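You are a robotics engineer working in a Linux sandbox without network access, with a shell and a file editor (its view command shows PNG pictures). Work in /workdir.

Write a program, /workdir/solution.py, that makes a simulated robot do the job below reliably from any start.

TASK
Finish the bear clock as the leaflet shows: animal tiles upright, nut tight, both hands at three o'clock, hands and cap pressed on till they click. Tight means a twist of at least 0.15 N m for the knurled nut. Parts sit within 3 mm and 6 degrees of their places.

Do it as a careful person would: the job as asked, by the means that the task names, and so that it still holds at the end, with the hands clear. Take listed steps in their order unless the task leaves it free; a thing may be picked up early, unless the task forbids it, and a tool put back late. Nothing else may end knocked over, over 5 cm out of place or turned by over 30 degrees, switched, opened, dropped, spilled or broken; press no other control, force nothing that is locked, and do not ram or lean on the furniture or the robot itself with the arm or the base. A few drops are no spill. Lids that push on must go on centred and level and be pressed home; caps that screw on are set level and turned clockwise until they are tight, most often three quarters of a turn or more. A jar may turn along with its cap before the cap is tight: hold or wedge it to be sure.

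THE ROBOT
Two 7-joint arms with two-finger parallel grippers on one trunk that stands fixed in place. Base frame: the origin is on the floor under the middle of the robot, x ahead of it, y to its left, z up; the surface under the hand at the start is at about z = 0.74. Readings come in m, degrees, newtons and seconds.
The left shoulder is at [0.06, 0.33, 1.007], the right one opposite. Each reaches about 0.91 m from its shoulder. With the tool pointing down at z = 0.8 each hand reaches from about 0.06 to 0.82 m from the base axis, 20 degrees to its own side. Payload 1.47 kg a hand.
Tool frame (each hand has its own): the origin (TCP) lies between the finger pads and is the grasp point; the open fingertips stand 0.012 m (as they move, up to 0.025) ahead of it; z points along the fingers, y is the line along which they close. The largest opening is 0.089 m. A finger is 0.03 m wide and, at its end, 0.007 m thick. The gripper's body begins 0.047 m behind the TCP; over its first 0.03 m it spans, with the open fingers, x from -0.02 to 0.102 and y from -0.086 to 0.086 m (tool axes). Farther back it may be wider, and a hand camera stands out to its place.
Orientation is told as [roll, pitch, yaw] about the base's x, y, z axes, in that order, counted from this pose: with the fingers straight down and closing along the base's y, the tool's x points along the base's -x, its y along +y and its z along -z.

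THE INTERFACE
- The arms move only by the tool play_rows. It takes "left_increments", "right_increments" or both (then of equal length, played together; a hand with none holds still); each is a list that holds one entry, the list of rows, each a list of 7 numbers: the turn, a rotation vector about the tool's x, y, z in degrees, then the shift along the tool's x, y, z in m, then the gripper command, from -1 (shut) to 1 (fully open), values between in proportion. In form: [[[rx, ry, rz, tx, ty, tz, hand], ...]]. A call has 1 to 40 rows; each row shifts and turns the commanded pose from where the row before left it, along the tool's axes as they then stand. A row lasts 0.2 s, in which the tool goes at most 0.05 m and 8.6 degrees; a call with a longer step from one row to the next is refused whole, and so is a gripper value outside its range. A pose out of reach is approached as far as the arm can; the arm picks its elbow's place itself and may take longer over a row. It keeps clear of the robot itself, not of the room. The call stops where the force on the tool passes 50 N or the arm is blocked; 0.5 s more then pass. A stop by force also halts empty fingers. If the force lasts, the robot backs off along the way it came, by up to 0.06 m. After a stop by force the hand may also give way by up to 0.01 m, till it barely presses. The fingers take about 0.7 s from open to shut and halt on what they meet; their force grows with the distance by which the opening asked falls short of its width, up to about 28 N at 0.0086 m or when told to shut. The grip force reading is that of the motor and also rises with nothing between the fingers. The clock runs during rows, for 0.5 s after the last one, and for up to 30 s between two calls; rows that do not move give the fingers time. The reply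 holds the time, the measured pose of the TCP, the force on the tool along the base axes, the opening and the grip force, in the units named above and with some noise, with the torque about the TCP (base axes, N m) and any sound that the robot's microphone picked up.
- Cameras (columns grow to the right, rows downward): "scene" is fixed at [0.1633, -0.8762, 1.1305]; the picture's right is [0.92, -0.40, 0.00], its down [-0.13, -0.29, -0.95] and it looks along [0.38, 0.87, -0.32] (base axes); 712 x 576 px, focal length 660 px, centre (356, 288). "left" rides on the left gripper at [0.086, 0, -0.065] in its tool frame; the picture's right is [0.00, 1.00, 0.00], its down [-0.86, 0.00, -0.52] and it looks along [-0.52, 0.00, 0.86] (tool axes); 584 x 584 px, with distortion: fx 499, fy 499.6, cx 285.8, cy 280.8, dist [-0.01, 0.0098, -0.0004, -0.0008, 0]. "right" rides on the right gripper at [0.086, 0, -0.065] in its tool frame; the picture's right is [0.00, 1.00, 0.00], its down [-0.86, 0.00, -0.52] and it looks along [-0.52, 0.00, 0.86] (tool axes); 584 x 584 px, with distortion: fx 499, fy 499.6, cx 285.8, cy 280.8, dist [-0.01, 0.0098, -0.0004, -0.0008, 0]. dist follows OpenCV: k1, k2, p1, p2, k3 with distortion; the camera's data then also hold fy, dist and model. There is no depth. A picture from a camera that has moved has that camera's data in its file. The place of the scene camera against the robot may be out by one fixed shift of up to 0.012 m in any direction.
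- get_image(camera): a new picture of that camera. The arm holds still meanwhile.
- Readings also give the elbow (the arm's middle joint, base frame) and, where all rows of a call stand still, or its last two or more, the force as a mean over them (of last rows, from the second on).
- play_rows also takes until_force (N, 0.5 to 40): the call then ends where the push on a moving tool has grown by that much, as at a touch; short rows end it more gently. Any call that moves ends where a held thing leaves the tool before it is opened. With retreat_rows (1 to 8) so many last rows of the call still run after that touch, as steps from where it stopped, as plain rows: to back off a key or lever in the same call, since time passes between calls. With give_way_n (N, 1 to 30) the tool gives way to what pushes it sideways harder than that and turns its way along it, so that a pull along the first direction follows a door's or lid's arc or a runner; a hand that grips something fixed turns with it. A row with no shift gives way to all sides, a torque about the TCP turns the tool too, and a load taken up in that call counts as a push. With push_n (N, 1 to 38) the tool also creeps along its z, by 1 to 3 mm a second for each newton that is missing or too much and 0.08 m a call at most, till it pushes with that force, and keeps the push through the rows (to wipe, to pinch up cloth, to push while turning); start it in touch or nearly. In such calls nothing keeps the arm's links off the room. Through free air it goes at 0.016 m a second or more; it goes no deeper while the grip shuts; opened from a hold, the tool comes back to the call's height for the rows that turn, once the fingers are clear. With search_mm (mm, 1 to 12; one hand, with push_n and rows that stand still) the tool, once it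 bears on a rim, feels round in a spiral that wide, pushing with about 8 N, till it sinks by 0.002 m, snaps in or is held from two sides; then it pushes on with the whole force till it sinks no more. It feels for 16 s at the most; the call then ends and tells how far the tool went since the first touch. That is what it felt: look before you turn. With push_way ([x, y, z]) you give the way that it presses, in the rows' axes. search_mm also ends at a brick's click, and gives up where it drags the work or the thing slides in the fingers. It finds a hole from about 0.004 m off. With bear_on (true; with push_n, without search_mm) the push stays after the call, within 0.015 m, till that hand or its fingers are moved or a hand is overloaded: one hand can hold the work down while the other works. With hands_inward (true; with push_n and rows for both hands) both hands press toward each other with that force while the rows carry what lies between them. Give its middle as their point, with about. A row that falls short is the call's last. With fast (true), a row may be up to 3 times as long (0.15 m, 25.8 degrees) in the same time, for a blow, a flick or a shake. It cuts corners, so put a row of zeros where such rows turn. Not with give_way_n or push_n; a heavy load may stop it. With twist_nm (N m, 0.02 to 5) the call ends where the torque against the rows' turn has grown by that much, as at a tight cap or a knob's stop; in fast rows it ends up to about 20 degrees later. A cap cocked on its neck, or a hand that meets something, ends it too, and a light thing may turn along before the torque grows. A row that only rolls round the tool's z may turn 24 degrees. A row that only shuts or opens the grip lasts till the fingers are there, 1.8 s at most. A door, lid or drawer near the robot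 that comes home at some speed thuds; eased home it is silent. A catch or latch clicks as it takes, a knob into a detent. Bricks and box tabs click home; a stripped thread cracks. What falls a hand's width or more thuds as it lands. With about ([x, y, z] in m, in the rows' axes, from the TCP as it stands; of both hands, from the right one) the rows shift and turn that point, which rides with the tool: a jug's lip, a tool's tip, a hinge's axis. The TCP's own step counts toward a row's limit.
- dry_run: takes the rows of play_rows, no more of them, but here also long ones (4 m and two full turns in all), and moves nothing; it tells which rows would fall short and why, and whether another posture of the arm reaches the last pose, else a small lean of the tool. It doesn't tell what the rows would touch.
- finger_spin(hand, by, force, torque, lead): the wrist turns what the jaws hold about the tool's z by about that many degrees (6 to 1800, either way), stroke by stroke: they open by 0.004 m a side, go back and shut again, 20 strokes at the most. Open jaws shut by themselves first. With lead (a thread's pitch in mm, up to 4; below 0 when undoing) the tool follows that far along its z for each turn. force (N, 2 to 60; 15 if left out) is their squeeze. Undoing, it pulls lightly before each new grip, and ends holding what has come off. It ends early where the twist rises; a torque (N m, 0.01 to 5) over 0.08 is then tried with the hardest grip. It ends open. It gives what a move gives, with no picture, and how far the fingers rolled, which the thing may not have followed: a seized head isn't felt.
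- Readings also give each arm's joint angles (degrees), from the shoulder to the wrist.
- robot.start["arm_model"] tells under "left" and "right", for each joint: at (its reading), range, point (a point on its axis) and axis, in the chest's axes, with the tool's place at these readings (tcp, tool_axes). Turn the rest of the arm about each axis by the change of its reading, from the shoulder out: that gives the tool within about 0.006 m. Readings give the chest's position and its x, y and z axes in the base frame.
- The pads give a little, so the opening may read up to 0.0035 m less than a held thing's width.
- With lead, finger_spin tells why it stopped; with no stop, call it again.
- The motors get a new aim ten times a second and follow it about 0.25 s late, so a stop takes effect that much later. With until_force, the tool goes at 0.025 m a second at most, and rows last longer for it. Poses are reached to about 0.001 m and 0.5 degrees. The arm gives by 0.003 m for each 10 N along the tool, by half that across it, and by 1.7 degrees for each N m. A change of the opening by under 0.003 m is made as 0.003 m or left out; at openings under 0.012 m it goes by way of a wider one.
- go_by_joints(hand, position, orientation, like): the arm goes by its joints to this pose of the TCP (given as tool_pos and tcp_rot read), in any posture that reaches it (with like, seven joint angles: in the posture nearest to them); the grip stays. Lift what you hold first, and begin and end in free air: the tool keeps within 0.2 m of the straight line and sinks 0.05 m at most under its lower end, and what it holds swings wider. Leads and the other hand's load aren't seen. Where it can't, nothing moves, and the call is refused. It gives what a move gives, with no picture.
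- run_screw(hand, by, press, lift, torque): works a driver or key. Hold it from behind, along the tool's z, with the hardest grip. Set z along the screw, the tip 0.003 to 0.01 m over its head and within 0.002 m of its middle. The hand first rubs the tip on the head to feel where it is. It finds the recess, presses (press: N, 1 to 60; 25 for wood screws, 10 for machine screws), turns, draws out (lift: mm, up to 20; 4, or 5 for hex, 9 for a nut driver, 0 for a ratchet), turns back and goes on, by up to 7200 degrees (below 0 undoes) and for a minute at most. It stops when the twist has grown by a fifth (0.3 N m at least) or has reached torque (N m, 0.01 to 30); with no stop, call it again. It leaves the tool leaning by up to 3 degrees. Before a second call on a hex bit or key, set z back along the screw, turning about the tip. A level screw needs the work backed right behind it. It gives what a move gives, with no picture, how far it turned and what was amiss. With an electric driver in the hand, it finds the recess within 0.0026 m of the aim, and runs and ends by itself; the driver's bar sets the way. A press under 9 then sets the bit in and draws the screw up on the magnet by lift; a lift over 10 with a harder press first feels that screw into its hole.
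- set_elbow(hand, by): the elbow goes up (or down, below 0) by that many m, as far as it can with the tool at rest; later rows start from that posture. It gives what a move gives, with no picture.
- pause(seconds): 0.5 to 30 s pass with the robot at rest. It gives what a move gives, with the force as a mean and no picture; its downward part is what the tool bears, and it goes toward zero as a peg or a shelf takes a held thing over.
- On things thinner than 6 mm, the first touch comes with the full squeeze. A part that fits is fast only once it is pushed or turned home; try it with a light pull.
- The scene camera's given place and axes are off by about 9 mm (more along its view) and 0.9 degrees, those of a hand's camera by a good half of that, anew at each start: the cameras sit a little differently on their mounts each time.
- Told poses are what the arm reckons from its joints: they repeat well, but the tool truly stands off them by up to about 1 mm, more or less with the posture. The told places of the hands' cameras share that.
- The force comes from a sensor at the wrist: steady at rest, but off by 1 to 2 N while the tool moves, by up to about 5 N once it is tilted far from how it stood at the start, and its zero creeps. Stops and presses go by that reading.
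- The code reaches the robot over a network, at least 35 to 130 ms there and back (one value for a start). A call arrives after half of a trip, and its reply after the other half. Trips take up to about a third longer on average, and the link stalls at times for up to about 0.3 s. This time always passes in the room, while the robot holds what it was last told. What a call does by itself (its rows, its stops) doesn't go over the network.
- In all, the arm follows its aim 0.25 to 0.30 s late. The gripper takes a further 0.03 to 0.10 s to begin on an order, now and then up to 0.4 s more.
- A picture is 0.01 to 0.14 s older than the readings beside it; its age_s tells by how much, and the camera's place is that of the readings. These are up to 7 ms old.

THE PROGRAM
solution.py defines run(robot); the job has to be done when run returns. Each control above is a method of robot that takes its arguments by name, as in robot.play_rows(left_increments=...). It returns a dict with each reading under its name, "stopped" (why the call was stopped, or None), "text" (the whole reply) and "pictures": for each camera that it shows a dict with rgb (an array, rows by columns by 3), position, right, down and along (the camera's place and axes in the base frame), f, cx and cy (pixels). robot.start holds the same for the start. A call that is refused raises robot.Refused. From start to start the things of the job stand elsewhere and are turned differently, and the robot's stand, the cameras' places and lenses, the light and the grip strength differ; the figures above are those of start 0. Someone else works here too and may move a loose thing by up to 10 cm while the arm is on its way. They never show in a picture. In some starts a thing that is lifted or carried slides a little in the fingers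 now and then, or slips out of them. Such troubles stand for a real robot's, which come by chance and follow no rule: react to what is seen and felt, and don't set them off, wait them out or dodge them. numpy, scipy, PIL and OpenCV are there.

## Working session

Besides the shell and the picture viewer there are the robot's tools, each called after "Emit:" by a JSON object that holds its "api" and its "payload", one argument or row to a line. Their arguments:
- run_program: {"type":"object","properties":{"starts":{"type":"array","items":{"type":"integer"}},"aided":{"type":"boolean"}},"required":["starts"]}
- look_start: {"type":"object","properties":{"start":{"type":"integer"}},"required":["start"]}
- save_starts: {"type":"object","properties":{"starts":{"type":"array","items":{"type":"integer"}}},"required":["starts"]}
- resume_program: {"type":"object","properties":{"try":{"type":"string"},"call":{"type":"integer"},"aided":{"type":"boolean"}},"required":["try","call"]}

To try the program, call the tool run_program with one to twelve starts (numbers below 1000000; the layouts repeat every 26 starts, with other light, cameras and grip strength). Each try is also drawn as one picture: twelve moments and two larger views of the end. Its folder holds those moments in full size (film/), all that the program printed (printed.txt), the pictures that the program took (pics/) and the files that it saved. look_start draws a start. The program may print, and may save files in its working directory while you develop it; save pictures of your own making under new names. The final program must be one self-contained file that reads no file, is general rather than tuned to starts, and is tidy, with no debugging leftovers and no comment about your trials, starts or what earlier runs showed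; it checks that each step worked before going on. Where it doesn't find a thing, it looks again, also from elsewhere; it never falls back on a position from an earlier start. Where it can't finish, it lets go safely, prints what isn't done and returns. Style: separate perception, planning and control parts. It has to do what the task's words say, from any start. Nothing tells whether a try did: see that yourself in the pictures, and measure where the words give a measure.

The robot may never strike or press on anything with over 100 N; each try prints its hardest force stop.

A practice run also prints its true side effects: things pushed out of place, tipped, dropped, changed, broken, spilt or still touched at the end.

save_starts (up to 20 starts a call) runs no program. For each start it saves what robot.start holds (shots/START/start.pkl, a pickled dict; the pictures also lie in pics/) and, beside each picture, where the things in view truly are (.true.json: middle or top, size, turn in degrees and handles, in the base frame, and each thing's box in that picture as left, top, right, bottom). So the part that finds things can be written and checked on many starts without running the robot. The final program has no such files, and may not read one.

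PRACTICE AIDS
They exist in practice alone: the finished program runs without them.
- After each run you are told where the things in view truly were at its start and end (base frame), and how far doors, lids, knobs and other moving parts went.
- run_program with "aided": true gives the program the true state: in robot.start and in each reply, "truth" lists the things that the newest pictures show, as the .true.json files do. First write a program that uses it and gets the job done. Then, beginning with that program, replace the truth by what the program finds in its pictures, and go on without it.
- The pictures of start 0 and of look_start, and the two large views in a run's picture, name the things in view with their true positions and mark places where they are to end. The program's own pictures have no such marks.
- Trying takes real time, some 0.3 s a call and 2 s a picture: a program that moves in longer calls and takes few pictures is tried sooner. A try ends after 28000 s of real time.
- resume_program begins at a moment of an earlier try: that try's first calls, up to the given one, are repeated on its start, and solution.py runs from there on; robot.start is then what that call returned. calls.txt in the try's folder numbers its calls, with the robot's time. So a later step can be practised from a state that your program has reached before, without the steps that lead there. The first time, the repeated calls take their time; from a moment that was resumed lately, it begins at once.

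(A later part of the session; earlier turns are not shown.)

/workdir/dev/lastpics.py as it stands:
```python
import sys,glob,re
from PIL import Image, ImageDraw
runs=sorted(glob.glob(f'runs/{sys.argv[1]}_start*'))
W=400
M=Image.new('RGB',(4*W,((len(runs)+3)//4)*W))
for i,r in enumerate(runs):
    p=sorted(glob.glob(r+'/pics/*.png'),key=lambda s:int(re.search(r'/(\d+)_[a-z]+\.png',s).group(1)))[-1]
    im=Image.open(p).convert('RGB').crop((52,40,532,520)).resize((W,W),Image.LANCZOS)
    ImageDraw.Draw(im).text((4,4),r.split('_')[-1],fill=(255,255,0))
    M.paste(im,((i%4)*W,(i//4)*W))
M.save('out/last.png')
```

View /workdir/out/last.png

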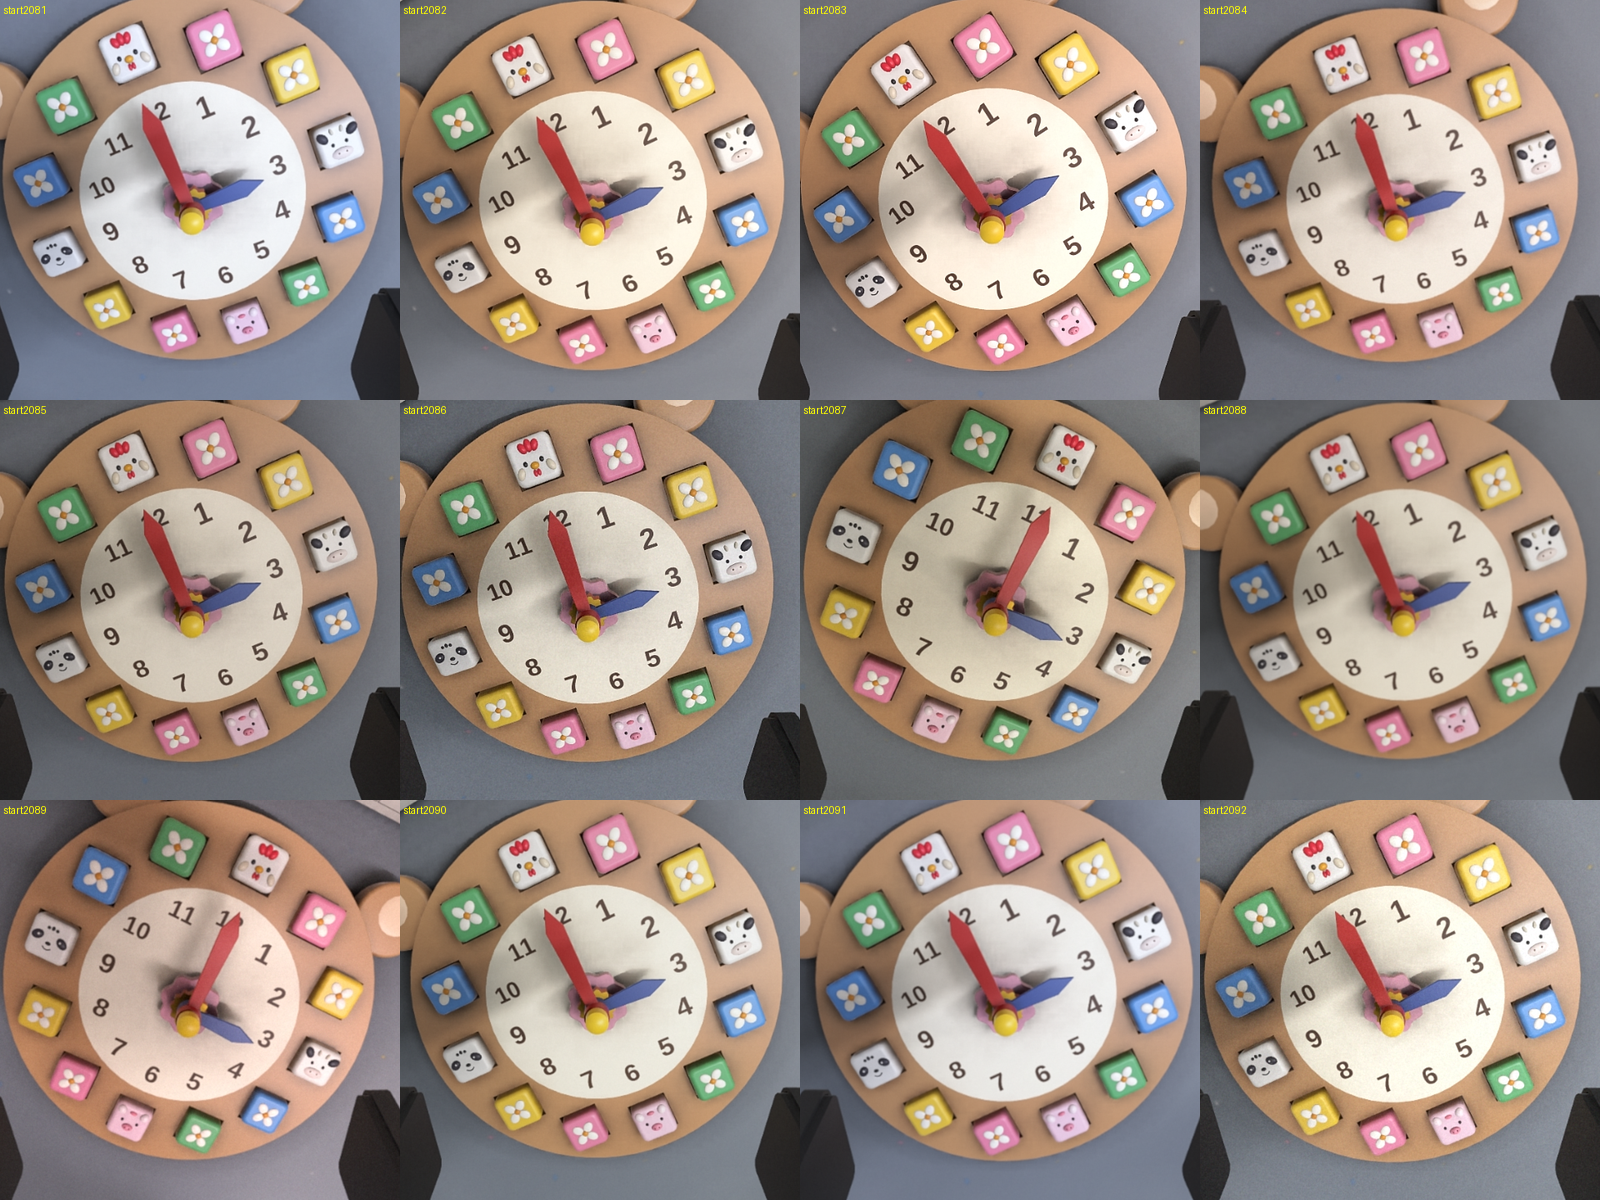

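Emit:
{"api": "run_program", "payload": {
  "starts": [2093,2094,2095,2096,2097,2098,2099,2100,2101,2102,2103,2104]
}}

```text
start 2093: the program ran to its end; ended at 657 s after 329 calls; force stops 0; side effects: none; picture: runs/076_start2093/film.png
truly, at the start (base frame, m): cow hour tile middle [0.598, 0.085, 0.747], turned 148.0 degrees; flower tile middle [0.554, -0.258, 0.747], turned 89.0 degrees; flower tile middle [0.508, 0.138, 0.747], turned -44.0 degrees; hen hour tile middle [0.616, -0.321, 0.747], turned -57.0 degrees; flower tile middle [0.725, 0.077, 0.747], turned -83.0 degrees; piglet hour tile middle [0.761, -0.276, 0.747], turned -97.0 degrees; flower tile middle [0.598, 0.186, 0.747], turned -142.0 degrees; flower tile middle [0.553, -0.394, 0.747], turned -108.0 degrees; panda hour tile middle [0.672, 0.143, 0.747], turned -96.0 degrees; flower tile middle [0.814, -0.267, 0.747], turned 117.0 degrees; flower tile middle [0.703, 0.234, 0.747], turned -158.0 degrees; flower tile middle [0.789, -0.373, 0.747], turned -104.0 degrees; rosette middle [0.509, 0.259, 0.744], turned -154.0 degrees; knurled nut middle [0.692, 0.366, 0.746], turned 87.0 degrees; short clock hand middle [0.705, -0.375, 0.745], turned -155.0 degrees; long clock hand middle [0.634, -0.447, 0.745], turned 136.0 degrees
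truly, at the end (base frame, m): cow hour tile middle [0.682, -0.196, 0.772], turned -90.0 degrees; flower tile middle [0.631, -0.182, 0.772], turned 90.0 degrees; flower tile middle [0.592, -0.039, 0.772], turned -90.0 degrees; hen hour tile middle [0.788, -0.092, 0.772], turned -90.0 degrees; flower tile middle [0.631, -0.001, 0.772], turned -90.0 degrees; piglet hour tile middle [0.578, -0.091, 0.772], turned -90.0 degrees; flower tile middle [0.774, -0.039, 0.772], turned -180.0 degrees; flower tile middle [0.735, -0.182, 0.772], turned -90.0 degrees; panda hour tile middle [0.682, 0.013, 0.772], turned -90.0 degrees; flower tile middle [0.774, -0.144, 0.772], turned 89.0 degrees; flower tile middle [0.736, -0.001, 0.772], turned -180.0 degrees; flower tile middle [0.592, -0.144, 0.772], turned -91.0 degrees; rosette middle [0.682, -0.092, 0.774], turned -135.0 degrees; knurled nut middle [0.683, -0.092, 0.785], turned -18.0 degrees; short clock hand middle [0.683, -0.113, 0.797], turned -90.0 degrees; long clock hand middle [0.716, -0.092, 0.808], turned -90.0 degrees
The clock is finished.

start 2094: the program ran to its end; ended at 615 s after 309 calls; force stops 0; side effects: none; picture: runs/076_start2094/film.png
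truly, at the start (base frame, m): cow hour tile middle [0.482, 0.13, 0.747], turned -75.0 degrees; flower tile middle [0.439, -0.08, 0.747], turned -41.0 degrees; flower tile middle [0.453, 0.24, 0.747], turned -63.0 degrees; hen hour tile middle [0.484, -0.255, 0.747], turned -160.0 degrees; flower tile middle [0.568, 0.161, 0.747], turned 151.0 degrees; piglet hour tile middle [0.544, -0.231, 0.747], turned -80.0 degrees; flower tile middle [0.613, 0.25, 0.747], turned 168.0 degrees; flower tile middle [0.634, -0.276, 0.747], turned -68.0 degrees; panda hour tile middle [0.639, 0.154, 0.747], turned -161.0 degrees; flower tile middle [0.686, -0.212, 0.747], turned -22.0 degrees; flower tile middle [0.725, 0.149, 0.747], turned -88.0 degrees; flower tile middle [0.747, -0.3, 0.747], turned 179.0 degrees; rosette middle [0.628, 0.401, 0.744], turned 8.0 degrees; knurled nut middle [0.703, 0.283, 0.746], turned -33.0 degrees; short clock hand middle [0.489, -0.39, 0.745], turned -71.0 degrees; long clock hand middle [0.562, -0.384, 0.745], turned 127.0 degrees
truly, at the end (base frame, m): cow hour tile middle [0.632, -0.147, 0.772], turned -90.0 degrees; flower tile middle [0.58, -0.133, 0.772], turned 0.0 degrees; flower tile middle [0.541, 0.011, 0.772], turned -90.0 degrees; hen hour tile middle [0.738, -0.041, 0.772], turned -90.0 degrees; flower tile middle [0.58, 0.05, 0.772], turned -180.0 degrees; piglet hour tile middle [0.528, -0.041, 0.772], turned -90.0 degrees; flower tile middle [0.723, 0.011, 0.772], turned 90.0 degrees; flower tile middle [0.685, -0.132, 0.772], turned -90.0 degrees; panda hour tile middle [0.632, 0.063, 0.772], turned -90.0 degrees; flower tile middle [0.723, -0.094, 0.772], turned 0.0 degrees; flower tile middle [0.685, 0.05, 0.772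], turned -90.0 degrees; flower tile middle [0.541, -0.094, 0.772], turned 180.0 degrees; rosette middle [0.631, -0.042, 0.774], turned -45.0 degrees; knurled nut middle [0.632, -0.042, 0.785], turned -87.0 degrees; short clock hand middle [0.631, -0.063, 0.797], turned -92.0 degrees; long clock hand middle [0.665, -0.043, 0.808], turned -92.0 degrees
rosette: it has slid in the fingers
The clock is finished.

start 2095: the program ran to its end; ended at 645 s after 312 calls; force stops 0; side effects: none; picture: runs/076_start2095/film.png
truly, at the start (base frame, m): cow hour tile middle [0.425, 0.147, 0.747], turned -59.0 degrees; flower tile middle [0.457, -0.091, 0.747], turned -119.0 degrees; flower tile middle [0.431, 0.277, 0.747], turned -176.0 degrees; hen hour tile middle [0.465, -0.157, 0.747], turned 149.0 degrees; flower tile middle [0.641, 0.296, 0.747], turned -108.0 degrees; piglet hour tile middle [0.749, -0.117, 0.747], turned -94.0 degrees; flower tile middle [0.559, 0.325, 0.747], turned -98.0 degrees; flower tile middle [0.567, -0.154, 0.747], turned -107.0 degrees; panda hour tile middle [0.567, 0.261, 0.747], turned -17.0 degrees; flower tile middle [0.69, -0.159, 0.747], turned -38.0 degrees; flower tile middle [0.769, 0.239, 0.747], turned -112.0 degrees; flower tile middle [0.764, -0.286, 0.747], turned 115.0 degrees; rosette middle [0.752, 0.482, 0.744], turned -21.0 degrees; knurled nut middle [0.597, 0.441, 0.746], turned -85.0 degrees; short clock hand middle [0.529, -0.263, 0.745], turned 58.0 degrees; long clock hand middle [0.711, -0.288, 0.745], turned 9.0 degrees
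truly, at the end (base frame, m): cow hour tile middle [0.63, -0.043, 0.772], turned -90.0 degrees; flower tile middle [0.578, -0.029, 0.772], turned -90.0 degrees; flower tile middle [0.541, 0.115, 0.772], turned 180.0 degrees; hen hour tile middle [0.736, 0.061, 0.772], turned -90.0 degrees; flower tile middle [0.579, 0.153, 0.772], turned -91.0 degrees; piglet hour tile middle [0.526, 0.062, 0.772], turned -90.0 degrees; flower tile middle [0.54, 0.01, 0.772], turned -90.0 degrees; flower tile middle [0.682, -0.03, 0.772], turned -90.0 degrees; panda hour tile middle [0.631, 0.167, 0.772], turned -90.0 degrees; flower tile middle [0.721, 0.009, 0.772], turned 0.0 degrees; flower tile middle [0.684, 0.152, 0.772], turned -90.0 degrees; flower tile middle [0.722, 0.113, 0.772], turned 180.0 degrees; rosette middle [0.631, 0.062, 0.774], turned -45.0 degrees; knurled nut middle [0.631, 0.062, 0.785], turned -170.0 degrees; short clock hand middle [0.63, 0.041, 0.797], turned -92.0 degrees; long clock hand middle [0.663, 0.063, 0.808], turned -88.0 degrees
knurled nut: the fingers closed to 0 mm
The clock is finished.

start 2096: the program ran to its end; ended at 632 s after 317 calls; force stops 0; side effects: none; picture: runs/076_start2096/film.png
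truly, at the start (base frame, m): cow hour tile middle [0.41, 0.136, 0.747], turned -144.0 degrees; flower tile middle [0.346, -0.055, 0.747], turned -129.0 degrees; flower tile middle [0.517, 0.39, 0.747], turned -166.0 degrees; hen hour tile middle [0.486, -0.132, 0.747], turned -32.0 degrees; flower tile middle [0.484, 0.249, 0.747], turned 28.0 degrees; piglet hour tile middle [0.636, -0.209, 0.747], turned 180.0 degrees; flower tile middle [0.584, 0.276, 0.747], turned -80.0 degrees; flower tile middle [0.582, -0.148, 0.747], turned 30.0 degrees; panda hour tile middle [0.641, 0.295, 0.747], turned -126.0 degrees; flower tile middle [0.687, -0.152, 0.747], turned 89.0 degrees; flower tile middle [0.73, 0.225, 0.747], turned 92.0 degrees; flower tile middle [0.789, -0.199, 0.747], turned -71.0 degrees; rosette middle [0.407, 0.29, 0.744], turned 85.0 degrees; knurled nut middle [0.631, 0.466, 0.746], turned -120.0 degrees; short clock hand middle [0.547, -0.424, 0.745], turned 4.0 degrees; long clock hand middle [0.719, -0.275, 0.745], turned 76.0 degrees
truly, at the end (base frame, m): cow hour tile middle [0.583, -0.047, 0.772], turned -90.0 degrees; flower tile middle [0.53, -0.033, 0.772], turned -90.0 degrees; hen hour tile middle [0.687, 0.058, 0.772], turned -90.0 degrees; flower tile middle [0.635, -0.033, 0.772], turned 1.0 degrees; flower tile middle [0.673, 0.006, 0.772], turned 90.0 degrees; flower tile middle [0.635, 0.149, 0.772], turned 90.0 degrees; rosette middle [0.583, 0.058, 0.774], turned 45.0 degrees; knurled nut middle [0.582, 0.058, 0.785], turned -176.0 degrees; short clock hand middle [0.582, 0.037, 0.797], turned -90.0 degrees; long clock hand middle [0.615, 0.058, 0.808], turned -90.0 degrees; centre cap middle [0.582, 0.058, 0.819],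 turned -111.0 degrees
The clock is finished.

start 2097: the program ran to its end; ended at 787 s after 376 calls; force stops 0; side effects: none; picture: runs/076_start2097/film.png
truly, at the start (base frame, m): cow hour tile middle [0.523, 0.169, 0.747], turned 8.0 degrees; flower tile middle [0.503, -0.248, 0.747], turned -93.0 degrees; flower tile middle [0.429, 0.241, 0.747], turned -159.0 degrees; hen hour tile middle [0.566, -0.368, 0.747], turned -111.0 degrees; flower tile middle [0.574, 0.132, 0.747], turned -95.0 degrees; piglet hour tile middle [0.642, -0.223, 0.747], turned -96.0 degrees; flower tile middle [0.565, 0.225, 0.747], turned 127.0 degrees; flower tile middle [0.667, -0.283, 0.747], turned -68.0 degrees; panda hour tile middle [0.623, 0.206, 0.747], turned -144.0 degrees; flower tile middle [0.784, -0.265, 0.747], turned -85.0 degrees; flower tile middle [0.711, 0.181, 0.747], turned -66.0 degrees; flower tile middle [0.888, -0.252, 0.747], turned 118.0 degrees; rosette middle [0.789, 0.401, 0.744], turned -162.0 degrees; knurled nut middle [0.559, 0.284, 0.746], turned 35.0 degrees; short clock hand middle [0.515, -0.466, 0.745], turned -172.0 degrees; long clock hand middle [0.691, -0.455, 0.745], turned 157.0 degrees
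truly, at the end (base frame, m): cow hour tile middle [0.632, -0.147, 0.772], turned -90.0 degrees; flower tile middle [0.58, -0.133, 0.772], turned -90.0 degrees; flower tile middle [0.541, 0.01, 0.772], turned -180.0 degrees; hen hour tile middle [0.737, -0.043, 0.772], turned -90.0 degrees; flower tile middle [0.579, 0.048, 0.772], turned -90.0 degrees; piglet hour tile middle [0.527, -0.042, 0.772], turned -90.0 degrees; flower tile middle [0.541, -0.095, 0.772], turned 90.0 degrees; flower tile middle [0.685, -0.133, 0.772], turned -90.0 degrees; panda hour tile middle [0.632, 0.062, 0.772], turned -90.0 degrees; flower tile middle [0.723, -0.095, 0.772], turned -90.0 degrees; flower tile middle [0.685, 0.048, 0.772], turned -90.0 degrees; flower tile middle [0.723, 0.01, 0.772], turned -180.0 degrees; rosette middle [0.632, -0.043, 0.774], turned 180.0 degrees; knurled nut middle [0.632, -0.043, 0.785], turned -19.0 degrees; short clock hand middle [0.631, -0.064, 0.797], turned -91.0 degrees; long clock hand middle [0.665, -0.043, 0.808], turned -90.0 degrees
The clock is finished.

start 2098: the program ran to its end; ended at 629 s after 313 calls; force stops 0; side effects: none; picture: runs/076_start2098/film.png
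truly, at the start (base frame, m): cow hour tile middle [0.4, 0.1, 0.747], turned 111.0 degrees; flower tile middle [0.449, -0.105, 0.747], turned -132.0 degrees; flower tile middle [0.534, 0.232, 0.747], turned -71.0 degrees; hen hour tile middle [0.423, -0.297, 0.747], turned -122.0 degrees; flower tile middle [0.684, 0.143, 0.747], turned -75.0 degrees; piglet hour tile middle [0.591, -0.235, 0.747], turned -61.0 degrees; flower tile middle [0.622, 0.136, 0.747], turned -38.0 degrees; flower tile middle [0.662, -0.281, 0.747], turned -8.0 degrees; panda hour tile middle [0.754, 0.132, 0.747], turned 74.0 degrees; flower tile middle [0.655, -0.221, 0.747], turned -11.0 degrees; flower tile middle [0.722, 0.245, 0.747], turned 79.0 degrees; flower tile middle [0.758, -0.26, 0.747], turned -33.0 degrees; rosette middle [0.794, 0.356, 0.744], turned 145.0 degrees; knurled nut middle [0.65, 0.335, 0.746], turned 26.0 degrees; short clock hand middle [0.597, -0.33, 0.745], turned -78.0 degrees; long clock hand middle [0.633, -0.421, 0.745], turned 114.0 degrees
truly, at the end (base frame, m): cow hour tile middle [0.634, -0.146, 0.772], turned -90.0 degrees; flower tile middle [0.581, -0.132, 0.772], turned -90.0 degrees; flower tile middle [0.543, 0.011, 0.772], turned -90.0 degrees; hen hour tile middle [0.739, -0.04, 0.772], turned -90.0 degrees; flower tile middle [0.581, 0.05, 0.772], turned -90.0 degrees; piglet hour tile middle [0.529, -0.041, 0.772], turned -90.0 degrees; flower tile middle [0.542, -0.093, 0.772], turned -90.0 degrees; flower tile middle [0.686, -0.131, 0.772], turned 0.0 degrees; panda hour tile middle [0.633, 0.064, 0.772], turned -90.0 degrees; flower tile middle [0.724, -0.094, 0.772], turned 0.0 degrees; flower tile middle [0.686, 0.05, 0.772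], turned 90.0 degrees; flower tile middle [0.724, 0.011, 0.772], turned 1.0 degrees; rosette middle [0.633, -0.042, 0.774], turned 90.0 degrees; knurled nut middle [0.633, -0.041, 0.785], turned -25.0 degrees; short clock hand middle [0.633, -0.062, 0.797], turned -90.0 degrees; long clock hand middle [0.666, -0.041, 0.808], turned -89.0 degrees
panda tile: it no longer lies as it did
The clock is finished.

start 2099: the program ran to its end; ended at 867 s after 441 calls; force stops 0; side effects: none; picture: runs/076_start2099/film.png
truly, at the start (base frame, m): cow hour tile middle [0.651, 0.107, 0.747], turned -174.0 degrees; flower tile middle [0.545, -0.283, 0.747], turned -45.0 degrees; flower tile middle [0.603, 0.096, 0.747], turned -99.0 degrees; hen hour tile middle [0.535, -0.36, 0.747], turned 50.0 degrees; flower tile middle [0.787, 0.176, 0.747], turned -92.0 degrees; piglet hour tile middle [0.693, -0.276, 0.747], turned 101.0 degrees; flower tile middle [0.571, 0.156, 0.747], turned -72.0 degrees; flower tile middle [0.638, -0.349, 0.747], turned 86.0 degrees; panda hour tile middle [0.718, 0.176, 0.747], turned -139.0 degrees; flower tile middle [0.771, -0.266, 0.747], turned -49.0 degrees; flower tile middle [0.91, 0.206, 0.747], turned -148.0 degrees; flower tile middle [0.845, -0.332, 0.747], turned -68.0 degrees; rosette middle [0.506, 0.201, 0.744], turned -64.0 degrees; short clock hand middle [0.481, -0.429, 0.745], turned -10.0 degrees; long clock hand middle [0.666, -0.477, 0.745], turned -40.0 degrees; centre cap middle [0.773, 0.237, 0.746], turned 37.0 degrees
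truly, at the end (base frame, m): cow hour tile middle [0.683, -0.197, 0.772], turned -90.0 degrees; flower tile middle [0.63, -0.183, 0.772], turned 0.0 degrees; flower tile middle [0.592, -0.04, 0.772], turned -90.0 degrees; hen hour tile middle [0.789, -0.092, 0.772], turned -90.0 degrees; flower tile middle [0.63, -0.001, 0.772], turned -90.0 degrees; piglet hour tile middle [0.577, -0.092, 0.772], turned -90.0 degrees; flower tile middle [0.592, -0.145, 0.772], turned -90.0 degrees; flower tile middle [0.736, -0.183, 0.772], turned 90.0 degrees; panda hour tile middle [0.683, 0.013, 0.772], turned -90.0 degrees; flower tile middle [0.774, -0.144, 0.772], turned 0.0 degrees; flower tile middle [0.736, 0.0, 0.772], turned -180.0 degrees; flower tile middle [0.774, -0.039, 0.772], turned -90.0 degrees; rosette middle [0.684, -0.092, 0.774], turned -90.0 degrees; knurled nut middle [0.683, -0.092, 0.785], turned 97.0 degrees; short clock hand middle [0.683, -0.113, 0.797], turned -90.0 degrees; long clock hand middle [0.716, -0.092, 0.808], turned -90.0 degrees
knurled nut: it slipped out of the fingers
The clock is finished.

start 2100: the program ran to its end; ended at 759 s after 394 calls; force stops 0; side effects: none; picture: runs/076_start2100/film.png
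truly, at the start (base frame, m): cow hour tile middle [0.425, 0.11, 0.747], turned 0.0 degrees; flower tile middle [0.501, -0.223, 0.747], turned 76.0 degrees; flower tile middle [0.661, 0.247, 0.747], turned 128.0 degrees; hen hour tile middle [0.468, -0.317, 0.747], turned 84.0 degrees; flower tile middle [0.705, 0.134, 0.747], turned -106.0 degrees; piglet hour tile middle [0.561, -0.285, 0.747], turned -90.0 degrees; flower tile middle [0.681, 0.189, 0.747], turned 94.0 degrees; flower tile middle [0.589, -0.223, 0.747], turned -71.0 degrees; panda hour tile middle [0.746, 0.206, 0.747], turned 160.0 degrees; flower tile middle [0.69, -0.244, 0.747], turned 40.0 degrees; flower tile middle [0.827, 0.225, 0.747], turned 63.0 degrees; flower tile middle [0.682, -0.322, 0.747], turned 19.0 degrees; rosette middle [0.571, 0.252, 0.744], turned -7.0 degrees; knurled nut middle [0.538, 0.324, 0.746], turned 60.0 degrees; short clock hand middle [0.521, -0.386, 0.745], turned -7.0 degrees; long clock hand middle [0.65, -0.372, 0.745], turned -85.0 degrees
truly, at the end (base frame, m): cow hour tile middle [0.628, -0.144, 0.772], turned -90.0 degrees; flower tile middle [0.575, -0.13, 0.772], turned 90.0 degrees; flower tile middle [0.537, 0.014, 0.772], turned 89.0 degrees; hen hour tile middle [0.734, -0.04, 0.772], turned -90.0 degrees; flower tile middle [0.575, 0.051, 0.772], turned -90.0 degrees; piglet hour tile middle [0.524, -0.039, 0.772], turned -90.0 degrees; flower tile middle [0.719, 0.013, 0.772], turned 90.0 degrees; flower tile middle [0.681, -0.13, 0.772], turned -90.0 degrees; panda hour tile middle [0.628, 0.065, 0.772], turned -90.0 degrees; flower tile middle [0.719, -0.092, 0.772], turned 90.0 degrees; flower tile middle [0.681, 0.052, 0.772],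 turned 0.0 degrees; flower tile middle [0.537, -0.092, 0.772], turned 90.0 degrees; rosette middle [0.628, -0.04, 0.774], turned -45.0 degrees; knurled nut middle [0.628, -0.039, 0.785], turned 11.0 degrees; short clock hand middle [0.628, -0.06, 0.797], turned -90.0 degrees; long clock hand middle [0.661, -0.039, 0.808], turned -89.0 degrees
panda tile: it has slid in the fingers
pink flower tile: it has slid in the fingers
yellow flower tile: it has slid in the fingers
cap: it has slid in the fingers
The clock is finished.

start 2101: the program ran to its end; ended at 593 s after 299 calls; force stops 0; side effects: none; picture: runs/076_start2101/film.png
truly, at the start (base frame, m): cow hour tile middle [0.458, 0.129, 0.747], turned -62.0 degrees; flower tile middle [0.54, -0.194, 0.747], turned 142.0 degrees; flower tile middle [0.507, 0.235, 0.747], turned 61.0 degrees; hen hour tile middle [0.534, -0.257, 0.747], turned 144.0 degrees; flower tile middle [0.561, 0.214, 0.747], turned -80.0 degrees; piglet hour tile middle [0.628, -0.17, 0.747], turned 121.0 degrees; flower tile middle [0.623, 0.264, 0.747], turned 62.0 degrees; flower tile middle [0.596, -0.226, 0.747], turned -96.0 degrees; panda hour tile middle [0.711, 0.229, 0.747], turned -105.0 degrees; flower tile middle [0.755, -0.16, 0.747], turned -69.0 degrees; flower tile middle [0.593, 0.321, 0.747], turned 84.0 degrees; flower tile middle [0.778, -0.279, 0.747], turned -106.0 degrees; rosette middle [0.81, 0.239, 0.744], turned -40.0 degrees; knurled nut middle [0.491, 0.423, 0.746], turned -139.0 degrees; short clock hand middle [0.435, -0.288, 0.745], turned -37.0 degrees; long clock hand middle [0.567, -0.336, 0.745], turned 70.0 degrees
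truly, at the end (base frame, m): cow hour tile middle [0.633, -0.097, 0.772], turned -90.0 degrees; flower tile middle [0.58, -0.083, 0.772], turned 180.0 degrees; flower tile middle [0.542, 0.06, 0.772], turned 0.0 degrees; hen hour tile middle [0.738, 0.008, 0.772], turned -90.0 degrees; flower tile middle [0.581, 0.099, 0.772], turned -90.0 degrees; piglet hour tile middle [0.528, 0.007, 0.772], turned -90.0 degrees; flower tile middle [0.542, -0.044, 0.772], turned 0.0 degrees; flower tile middle [0.686, -0.082, 0.772], turned -90.0 degrees; panda hour tile middle [0.633, 0.113, 0.772], turned -90.0 degrees; flower tile middle [0.723, -0.044, 0.772], turned -90.0 degrees; flower tile middle [0.686, 0.099, 0.772], turned 90.0 degrees; flower tile middle [0.724, 0.061, 0.772], turned -90.0 degrees; rosette middle [0.632, 0.008, 0.774], turned -45.0 degrees; knurled nut middle [0.633, 0.008, 0.785], turned 164.0 degrees; short clock hand middle [0.633, -0.013, 0.797], turned -90.0 degrees; long clock hand middle [0.666, 0.009, 0.808], turned -88.0 degrees
piglet tile: it no longer lies as it did
The clock is finished.

start 2102: the program ran to its end; ended at 783 s after 373 calls; force stops 0; side effects: none; picture: runs/076_start2102/film.png
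truly, at the start (base frame, m): cow hour tile middle [0.489, 0.168, 0.747], turned -111.0 degrees; flower tile middle [0.464, -0.123, 0.747], turned 129.0 degrees; flower tile middle [0.561, 0.207, 0.747], turned 166.0 degrees; hen hour tile middle [0.583, -0.165, 0.747], turned 71.0 degrees; flower tile middle [0.702, 0.176, 0.747], turned -104.0 degrees; piglet hour tile middle [0.616, -0.223, 0.747], turned -93.0 degrees; flower tile middle [0.566, 0.268, 0.747], turned 126.0 degrees; flower tile middle [0.673, -0.22, 0.747], turned -118.0 degrees; panda hour tile middle [0.769, 0.21, 0.747], turned 45.0 degrees; flower tile middle [0.785, -0.173, 0.747], turned 22.0 degrees; flower tile middle [0.656, 0.279, 0.747], turned 126.0 degrees; flower tile middle [0.785, -0.289, 0.747], turned 169.0 degrees; rosette middle [0.708, 0.392, 0.744], turned -45.0 degrees; knurled nut middle [0.627, 0.373, 0.746], turned 79.0 degrees; short clock hand middle [0.435, -0.259, 0.745], turned 67.0 degrees; long clock hand middle [0.665, -0.392, 0.745], turned 152.0 degrees
truly, at the end (base frame, m): cow hour tile middle [0.681, -0.095, 0.772], turned -90.0 degrees; flower tile middle [0.629, -0.081, 0.772], turned 90.0 degrees; flower tile middle [0.591, 0.062, 0.772], turned 180.0 degrees; hen hour tile middle [0.787, 0.01, 0.772], turned -90.0 degrees; flower tile middle [0.63, 0.101, 0.772], turned -90.0 degrees; piglet hour tile middle [0.577, 0.01, 0.772], turned -91.0 degrees; flower tile middle [0.59, -0.042, 0.772], turned 89.0 degrees; flower tile middle [0.734, -0.081, 0.772], turned -90.0 degrees; panda hour tile middle [0.682, 0.116, 0.772], turned -90.0 degrees; flower tile middle [0.772, -0.043, 0.772], turned 0.0 degrees; flower tile middle [0.734, 0.101,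 0.772], turned 90.0 degrees; flower tile middle [0.772, 0.063, 0.772], turned 90.0 degrees; rosette middle [0.682, 0.01, 0.774], turned -90.0 degrees; knurled nut middle [0.682, 0.01, 0.785], turned 36.0 degrees; short clock hand middle [0.682, -0.011, 0.797], turned -90.0 degrees; long clock hand middle [0.715, 0.01, 0.808], turned -91.0 degrees
piglet tile: it has slid in the fingers
The clock is finished.

start 2103: the program ran to its end; ended at 774 s after 379 calls; force stops 0; side effects: none; picture: runs/076_start2103/film.png
truly, at the start (base frame, m): cow hour tile middle [0.57, 0.123, 0.747], turned -85.0 degrees; flower tile middle [0.566, -0.213, 0.747], turned -170.0 degrees; flower tile middle [0.529, 0.203, 0.747], turned 134.0 degrees; hen hour tile middle [0.462, -0.334, 0.747], turned -176.0 degrees; flower tile middle [0.804, 0.153, 0.747], turned -88.0 degrees; piglet hour tile middle [0.654, -0.254, 0.747], turned -82.0 degrees; flower tile middle [0.634, 0.158, 0.747], turned -108.0 degrees; flower tile middle [0.586, -0.339, 0.747], turned 6.0 degrees; panda hour tile middle [0.738, 0.147, 0.747], turned -60.0 degrees; flower tile middle [0.74, -0.261, 0.747], turned 109.0 degrees; flower tile middle [0.766, 0.251, 0.747], turned -131.0 degrees; flower tile middle [0.802, -0.315, 0.747], turned 26.0 degrees; rosette middle [0.672, 0.287, 0.744], turned -58.0 degrees; knurled nut middle [0.832, 0.383, 0.746], turned 109.0 degrees; short clock hand middle [0.579, -0.451, 0.745], turned 34.0 degrees; long clock hand middle [0.667, -0.449, 0.745], turned -6.0 degrees
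truly, at the end (base frame, m): cow hour tile middle [0.683, -0.147, 0.772], turned -90.0 degrees; flower tile middle [0.63, -0.133, 0.772], turned -180.0 degrees; flower tile middle [0.592, 0.01, 0.772], turned 90.0 degrees; hen hour tile middle [0.787, -0.043, 0.772], turned -90.0 degrees; flower tile middle [0.63, 0.049, 0.772], turned -90.0 degrees; piglet hour tile middle [0.578, -0.042, 0.772], turned -90.0 degrees; flower tile middle [0.591, -0.095, 0.772], turned -90.0 degrees; flower tile middle [0.735, -0.133, 0.772], turned 0.0 degrees; panda hour tile middle [0.683, 0.063, 0.772], turned -90.0 degrees; flower tile middle [0.773, -0.094, 0.772], turned -180.0 degrees; flower tile middle [0.734, 0.048, 0.772], turned -180.0 degrees; flower tile middle [0.773, 0.01, 0.772], turned 90.0 degrees; rosette middle [0.683, -0.043, 0.774], turned -45.0 degrees; knurled nut middle [0.682, -0.043, 0.785], turned -20.0 degrees; short clock hand middle [0.682, -0.064, 0.797], turned -89.0 degrees; long clock hand middle [0.715, -0.042, 0.808], turned -89.0 degrees
rosette: it no longer lies as it did
rosette: it no longer lies as it did
The clock is finished.

start 2104: the program ran to its end; ended at 592 s after 306 calls; force stops 0; side effects: none; picture: runs/076_start2104/film.png
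truly, at the start (base frame, m): cow hour tile middle [0.388, 0.024, 0.747], turned -144.0 degrees; flower tile middle [0.433, -0.26, 0.747], turned -89.0 degrees; flower tile middle [0.514, 0.102, 0.747], turned -68.0 degrees; hen hour tile middle [0.563, -0.294, 0.747], turned 179.0 degrees; flower tile middle [0.627, 0.078, 0.747], turned -58.0 degrees; piglet hour tile middle [0.608, -0.273, 0.747], turned 177.0 degrees; flower tile middle [0.582, 0.209, 0.747], turned 152.0 degrees; flower tile middle [0.504, -0.275, 0.747], turned -15.0 degrees; panda hour tile middle [0.636, 0.154, 0.747], turned 18.0 degrees; flower tile middle [0.718, -0.301, 0.747], turned 80.0 degrees; flower tile middle [0.728, 0.116, 0.747], turned -6.0 degrees; flower tile middle [0.664, -0.301, 0.747], turned 114.0 degrees; rosette middle [0.429, 0.239, 0.744], turned 48.0 degrees; knurled nut middle [0.507, 0.226, 0.746], turned -84.0 degrees; short clock hand middle [0.623, -0.431, 0.745], turned -95.0 degrees; long clock hand middle [0.714, -0.443, 0.745], turned 145.0 degrees
truly, at the end (base frame, m): cow hour tile middle [0.583, -0.196, 0.772], turned -90.0 degrees; flower tile middle [0.531, -0.182, 0.772], turned -90.0 degrees; flower tile middle [0.493, -0.038, 0.772], turned -90.0 degrees; hen hour tile middle [0.689, -0.091, 0.772], turned -90.0 degrees; flower tile middle [0.531, 0.0, 0.772], turned -90.0 degrees; piglet hour tile middle [0.479, -0.091, 0.772], turned -90.0 degrees; flower tile middle [0.674, -0.039, 0.772], turned 90.0 degrees; flower tile middle [0.636, -0.182, 0.772], turned 0.0 degrees; panda hour tile middle [0.583, 0.014, 0.772], turned -90.0 degrees; flower tile middle [0.675, -0.144, 0.772], turned 89.0 degrees; flower tile middle [0.636, 0.0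, 0.772], turned 0.0 degrees; flower tile middle [0.493, -0.143, 0.772], turned -180.0 degrees; rosette middle [0.584, -0.091, 0.774], turned 45.0 degrees; knurled nut middle [0.584, -0.091, 0.785], turned -145.0 degrees; short clock hand middle [0.584, -0.112, 0.797], turned -90.0 degrees; long clock hand middle [0.617, -0.09, 0.808], turned -89.0 degrees
panda tile: it is not seen in the fingers
The clock is finished.
```

```bash
cd /workdir; python dev/lastpics.py 076; md5sum solution.py dev/final_8.py; cat runs/07[56]_start*/printed.txt | sed 's/^[a-z ]* tile:/tile:/' | sort | uniq -c
```

```text
2aab8aa7b6fe71e98d534ae2d5777b74  solution.py
2aab8aa7b6fe71e98d534ae2d5777b74  dev/final_8.py
     24 The clock is finished.
      1 cap: it has slid in the fingers
      3 knurled nut: it slipped out of the fingers
      1 knurled nut: the fingers closed to 0 mm
      2 rosette: it has slid in the fingers
      2 rosette: it no longer lies as it did
     10 tile: it has slid in the fingers
      1 tile: it is not seen in the fingers
      2 tile: it no longer lies as it did
      2 tile: the fingers closed to 0 mm
```

View /workdir/out/last.png

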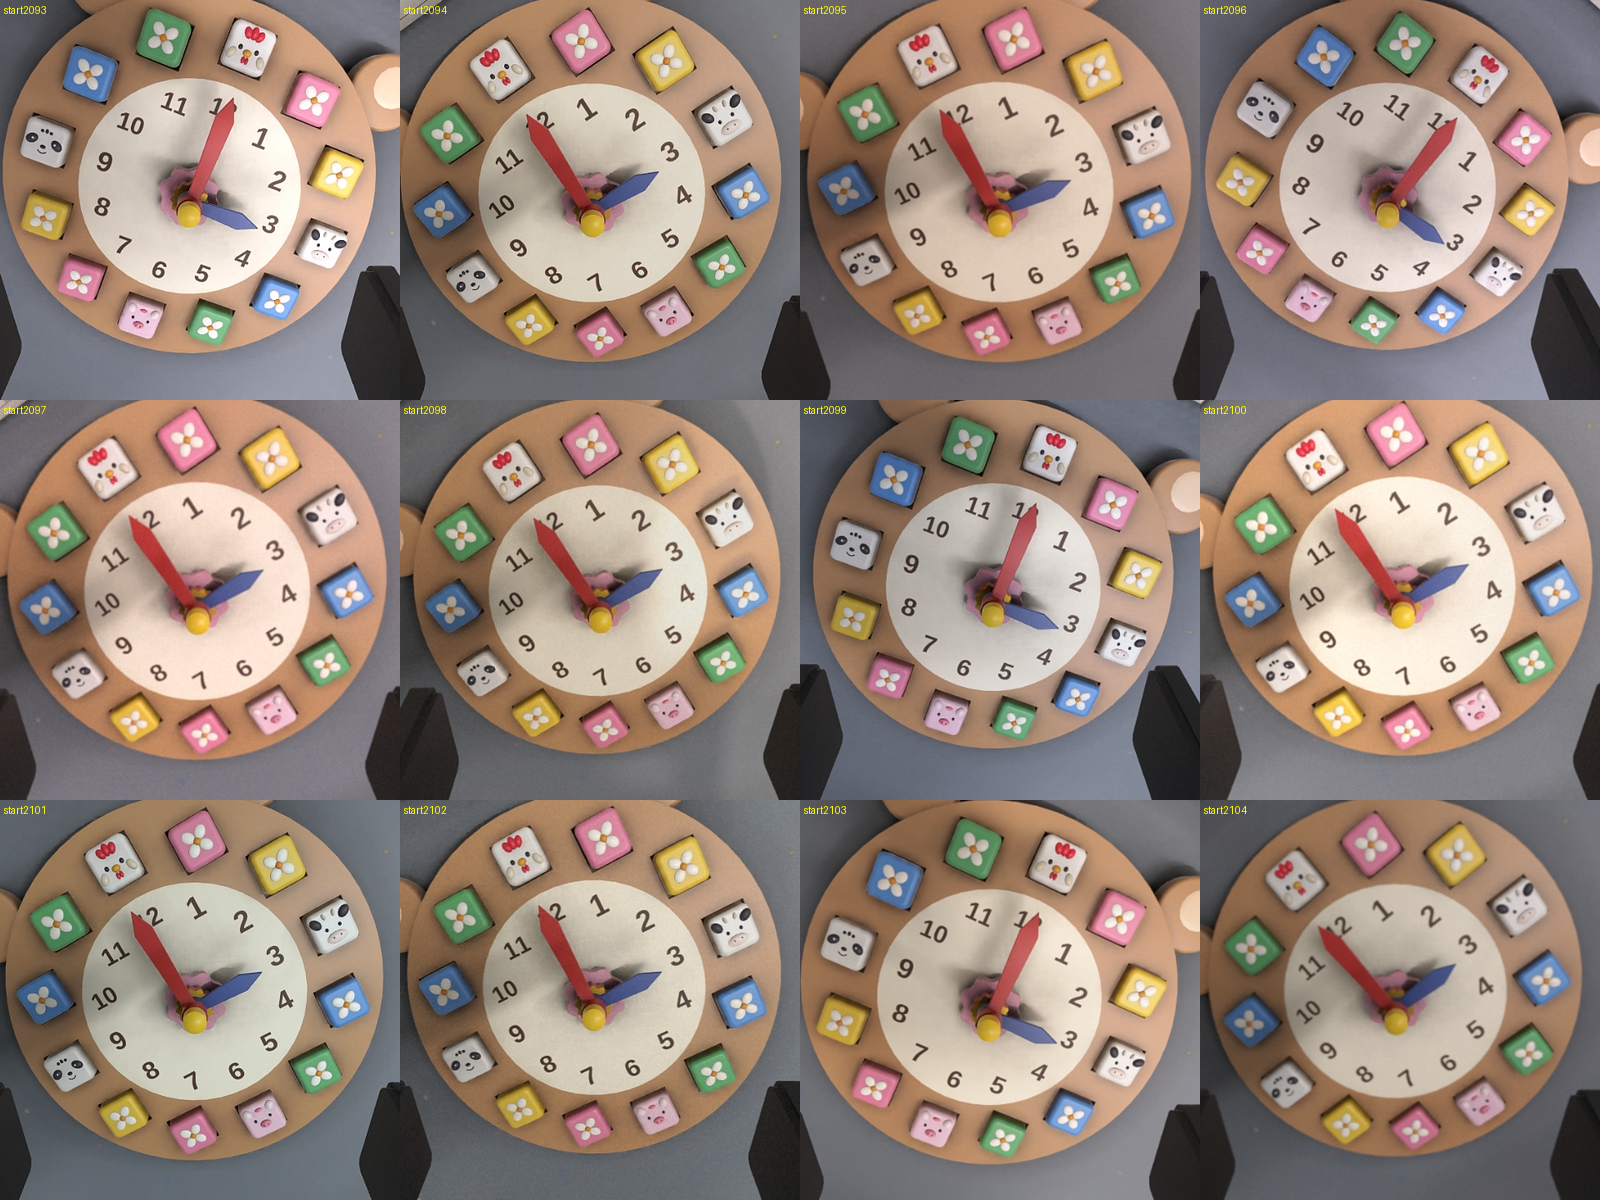

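View /workdir/runs/076_start2096/film.png

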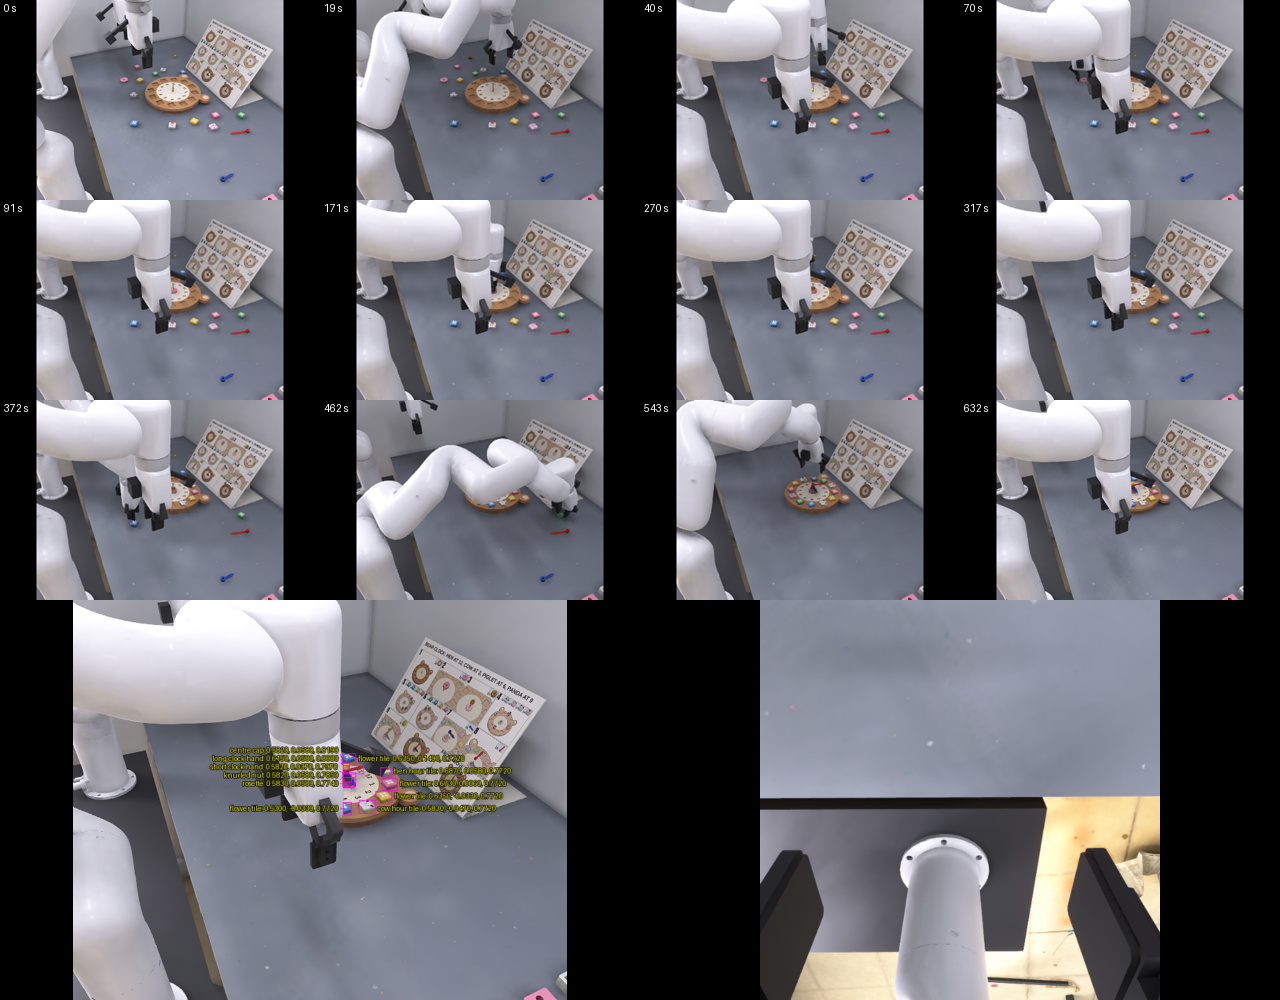

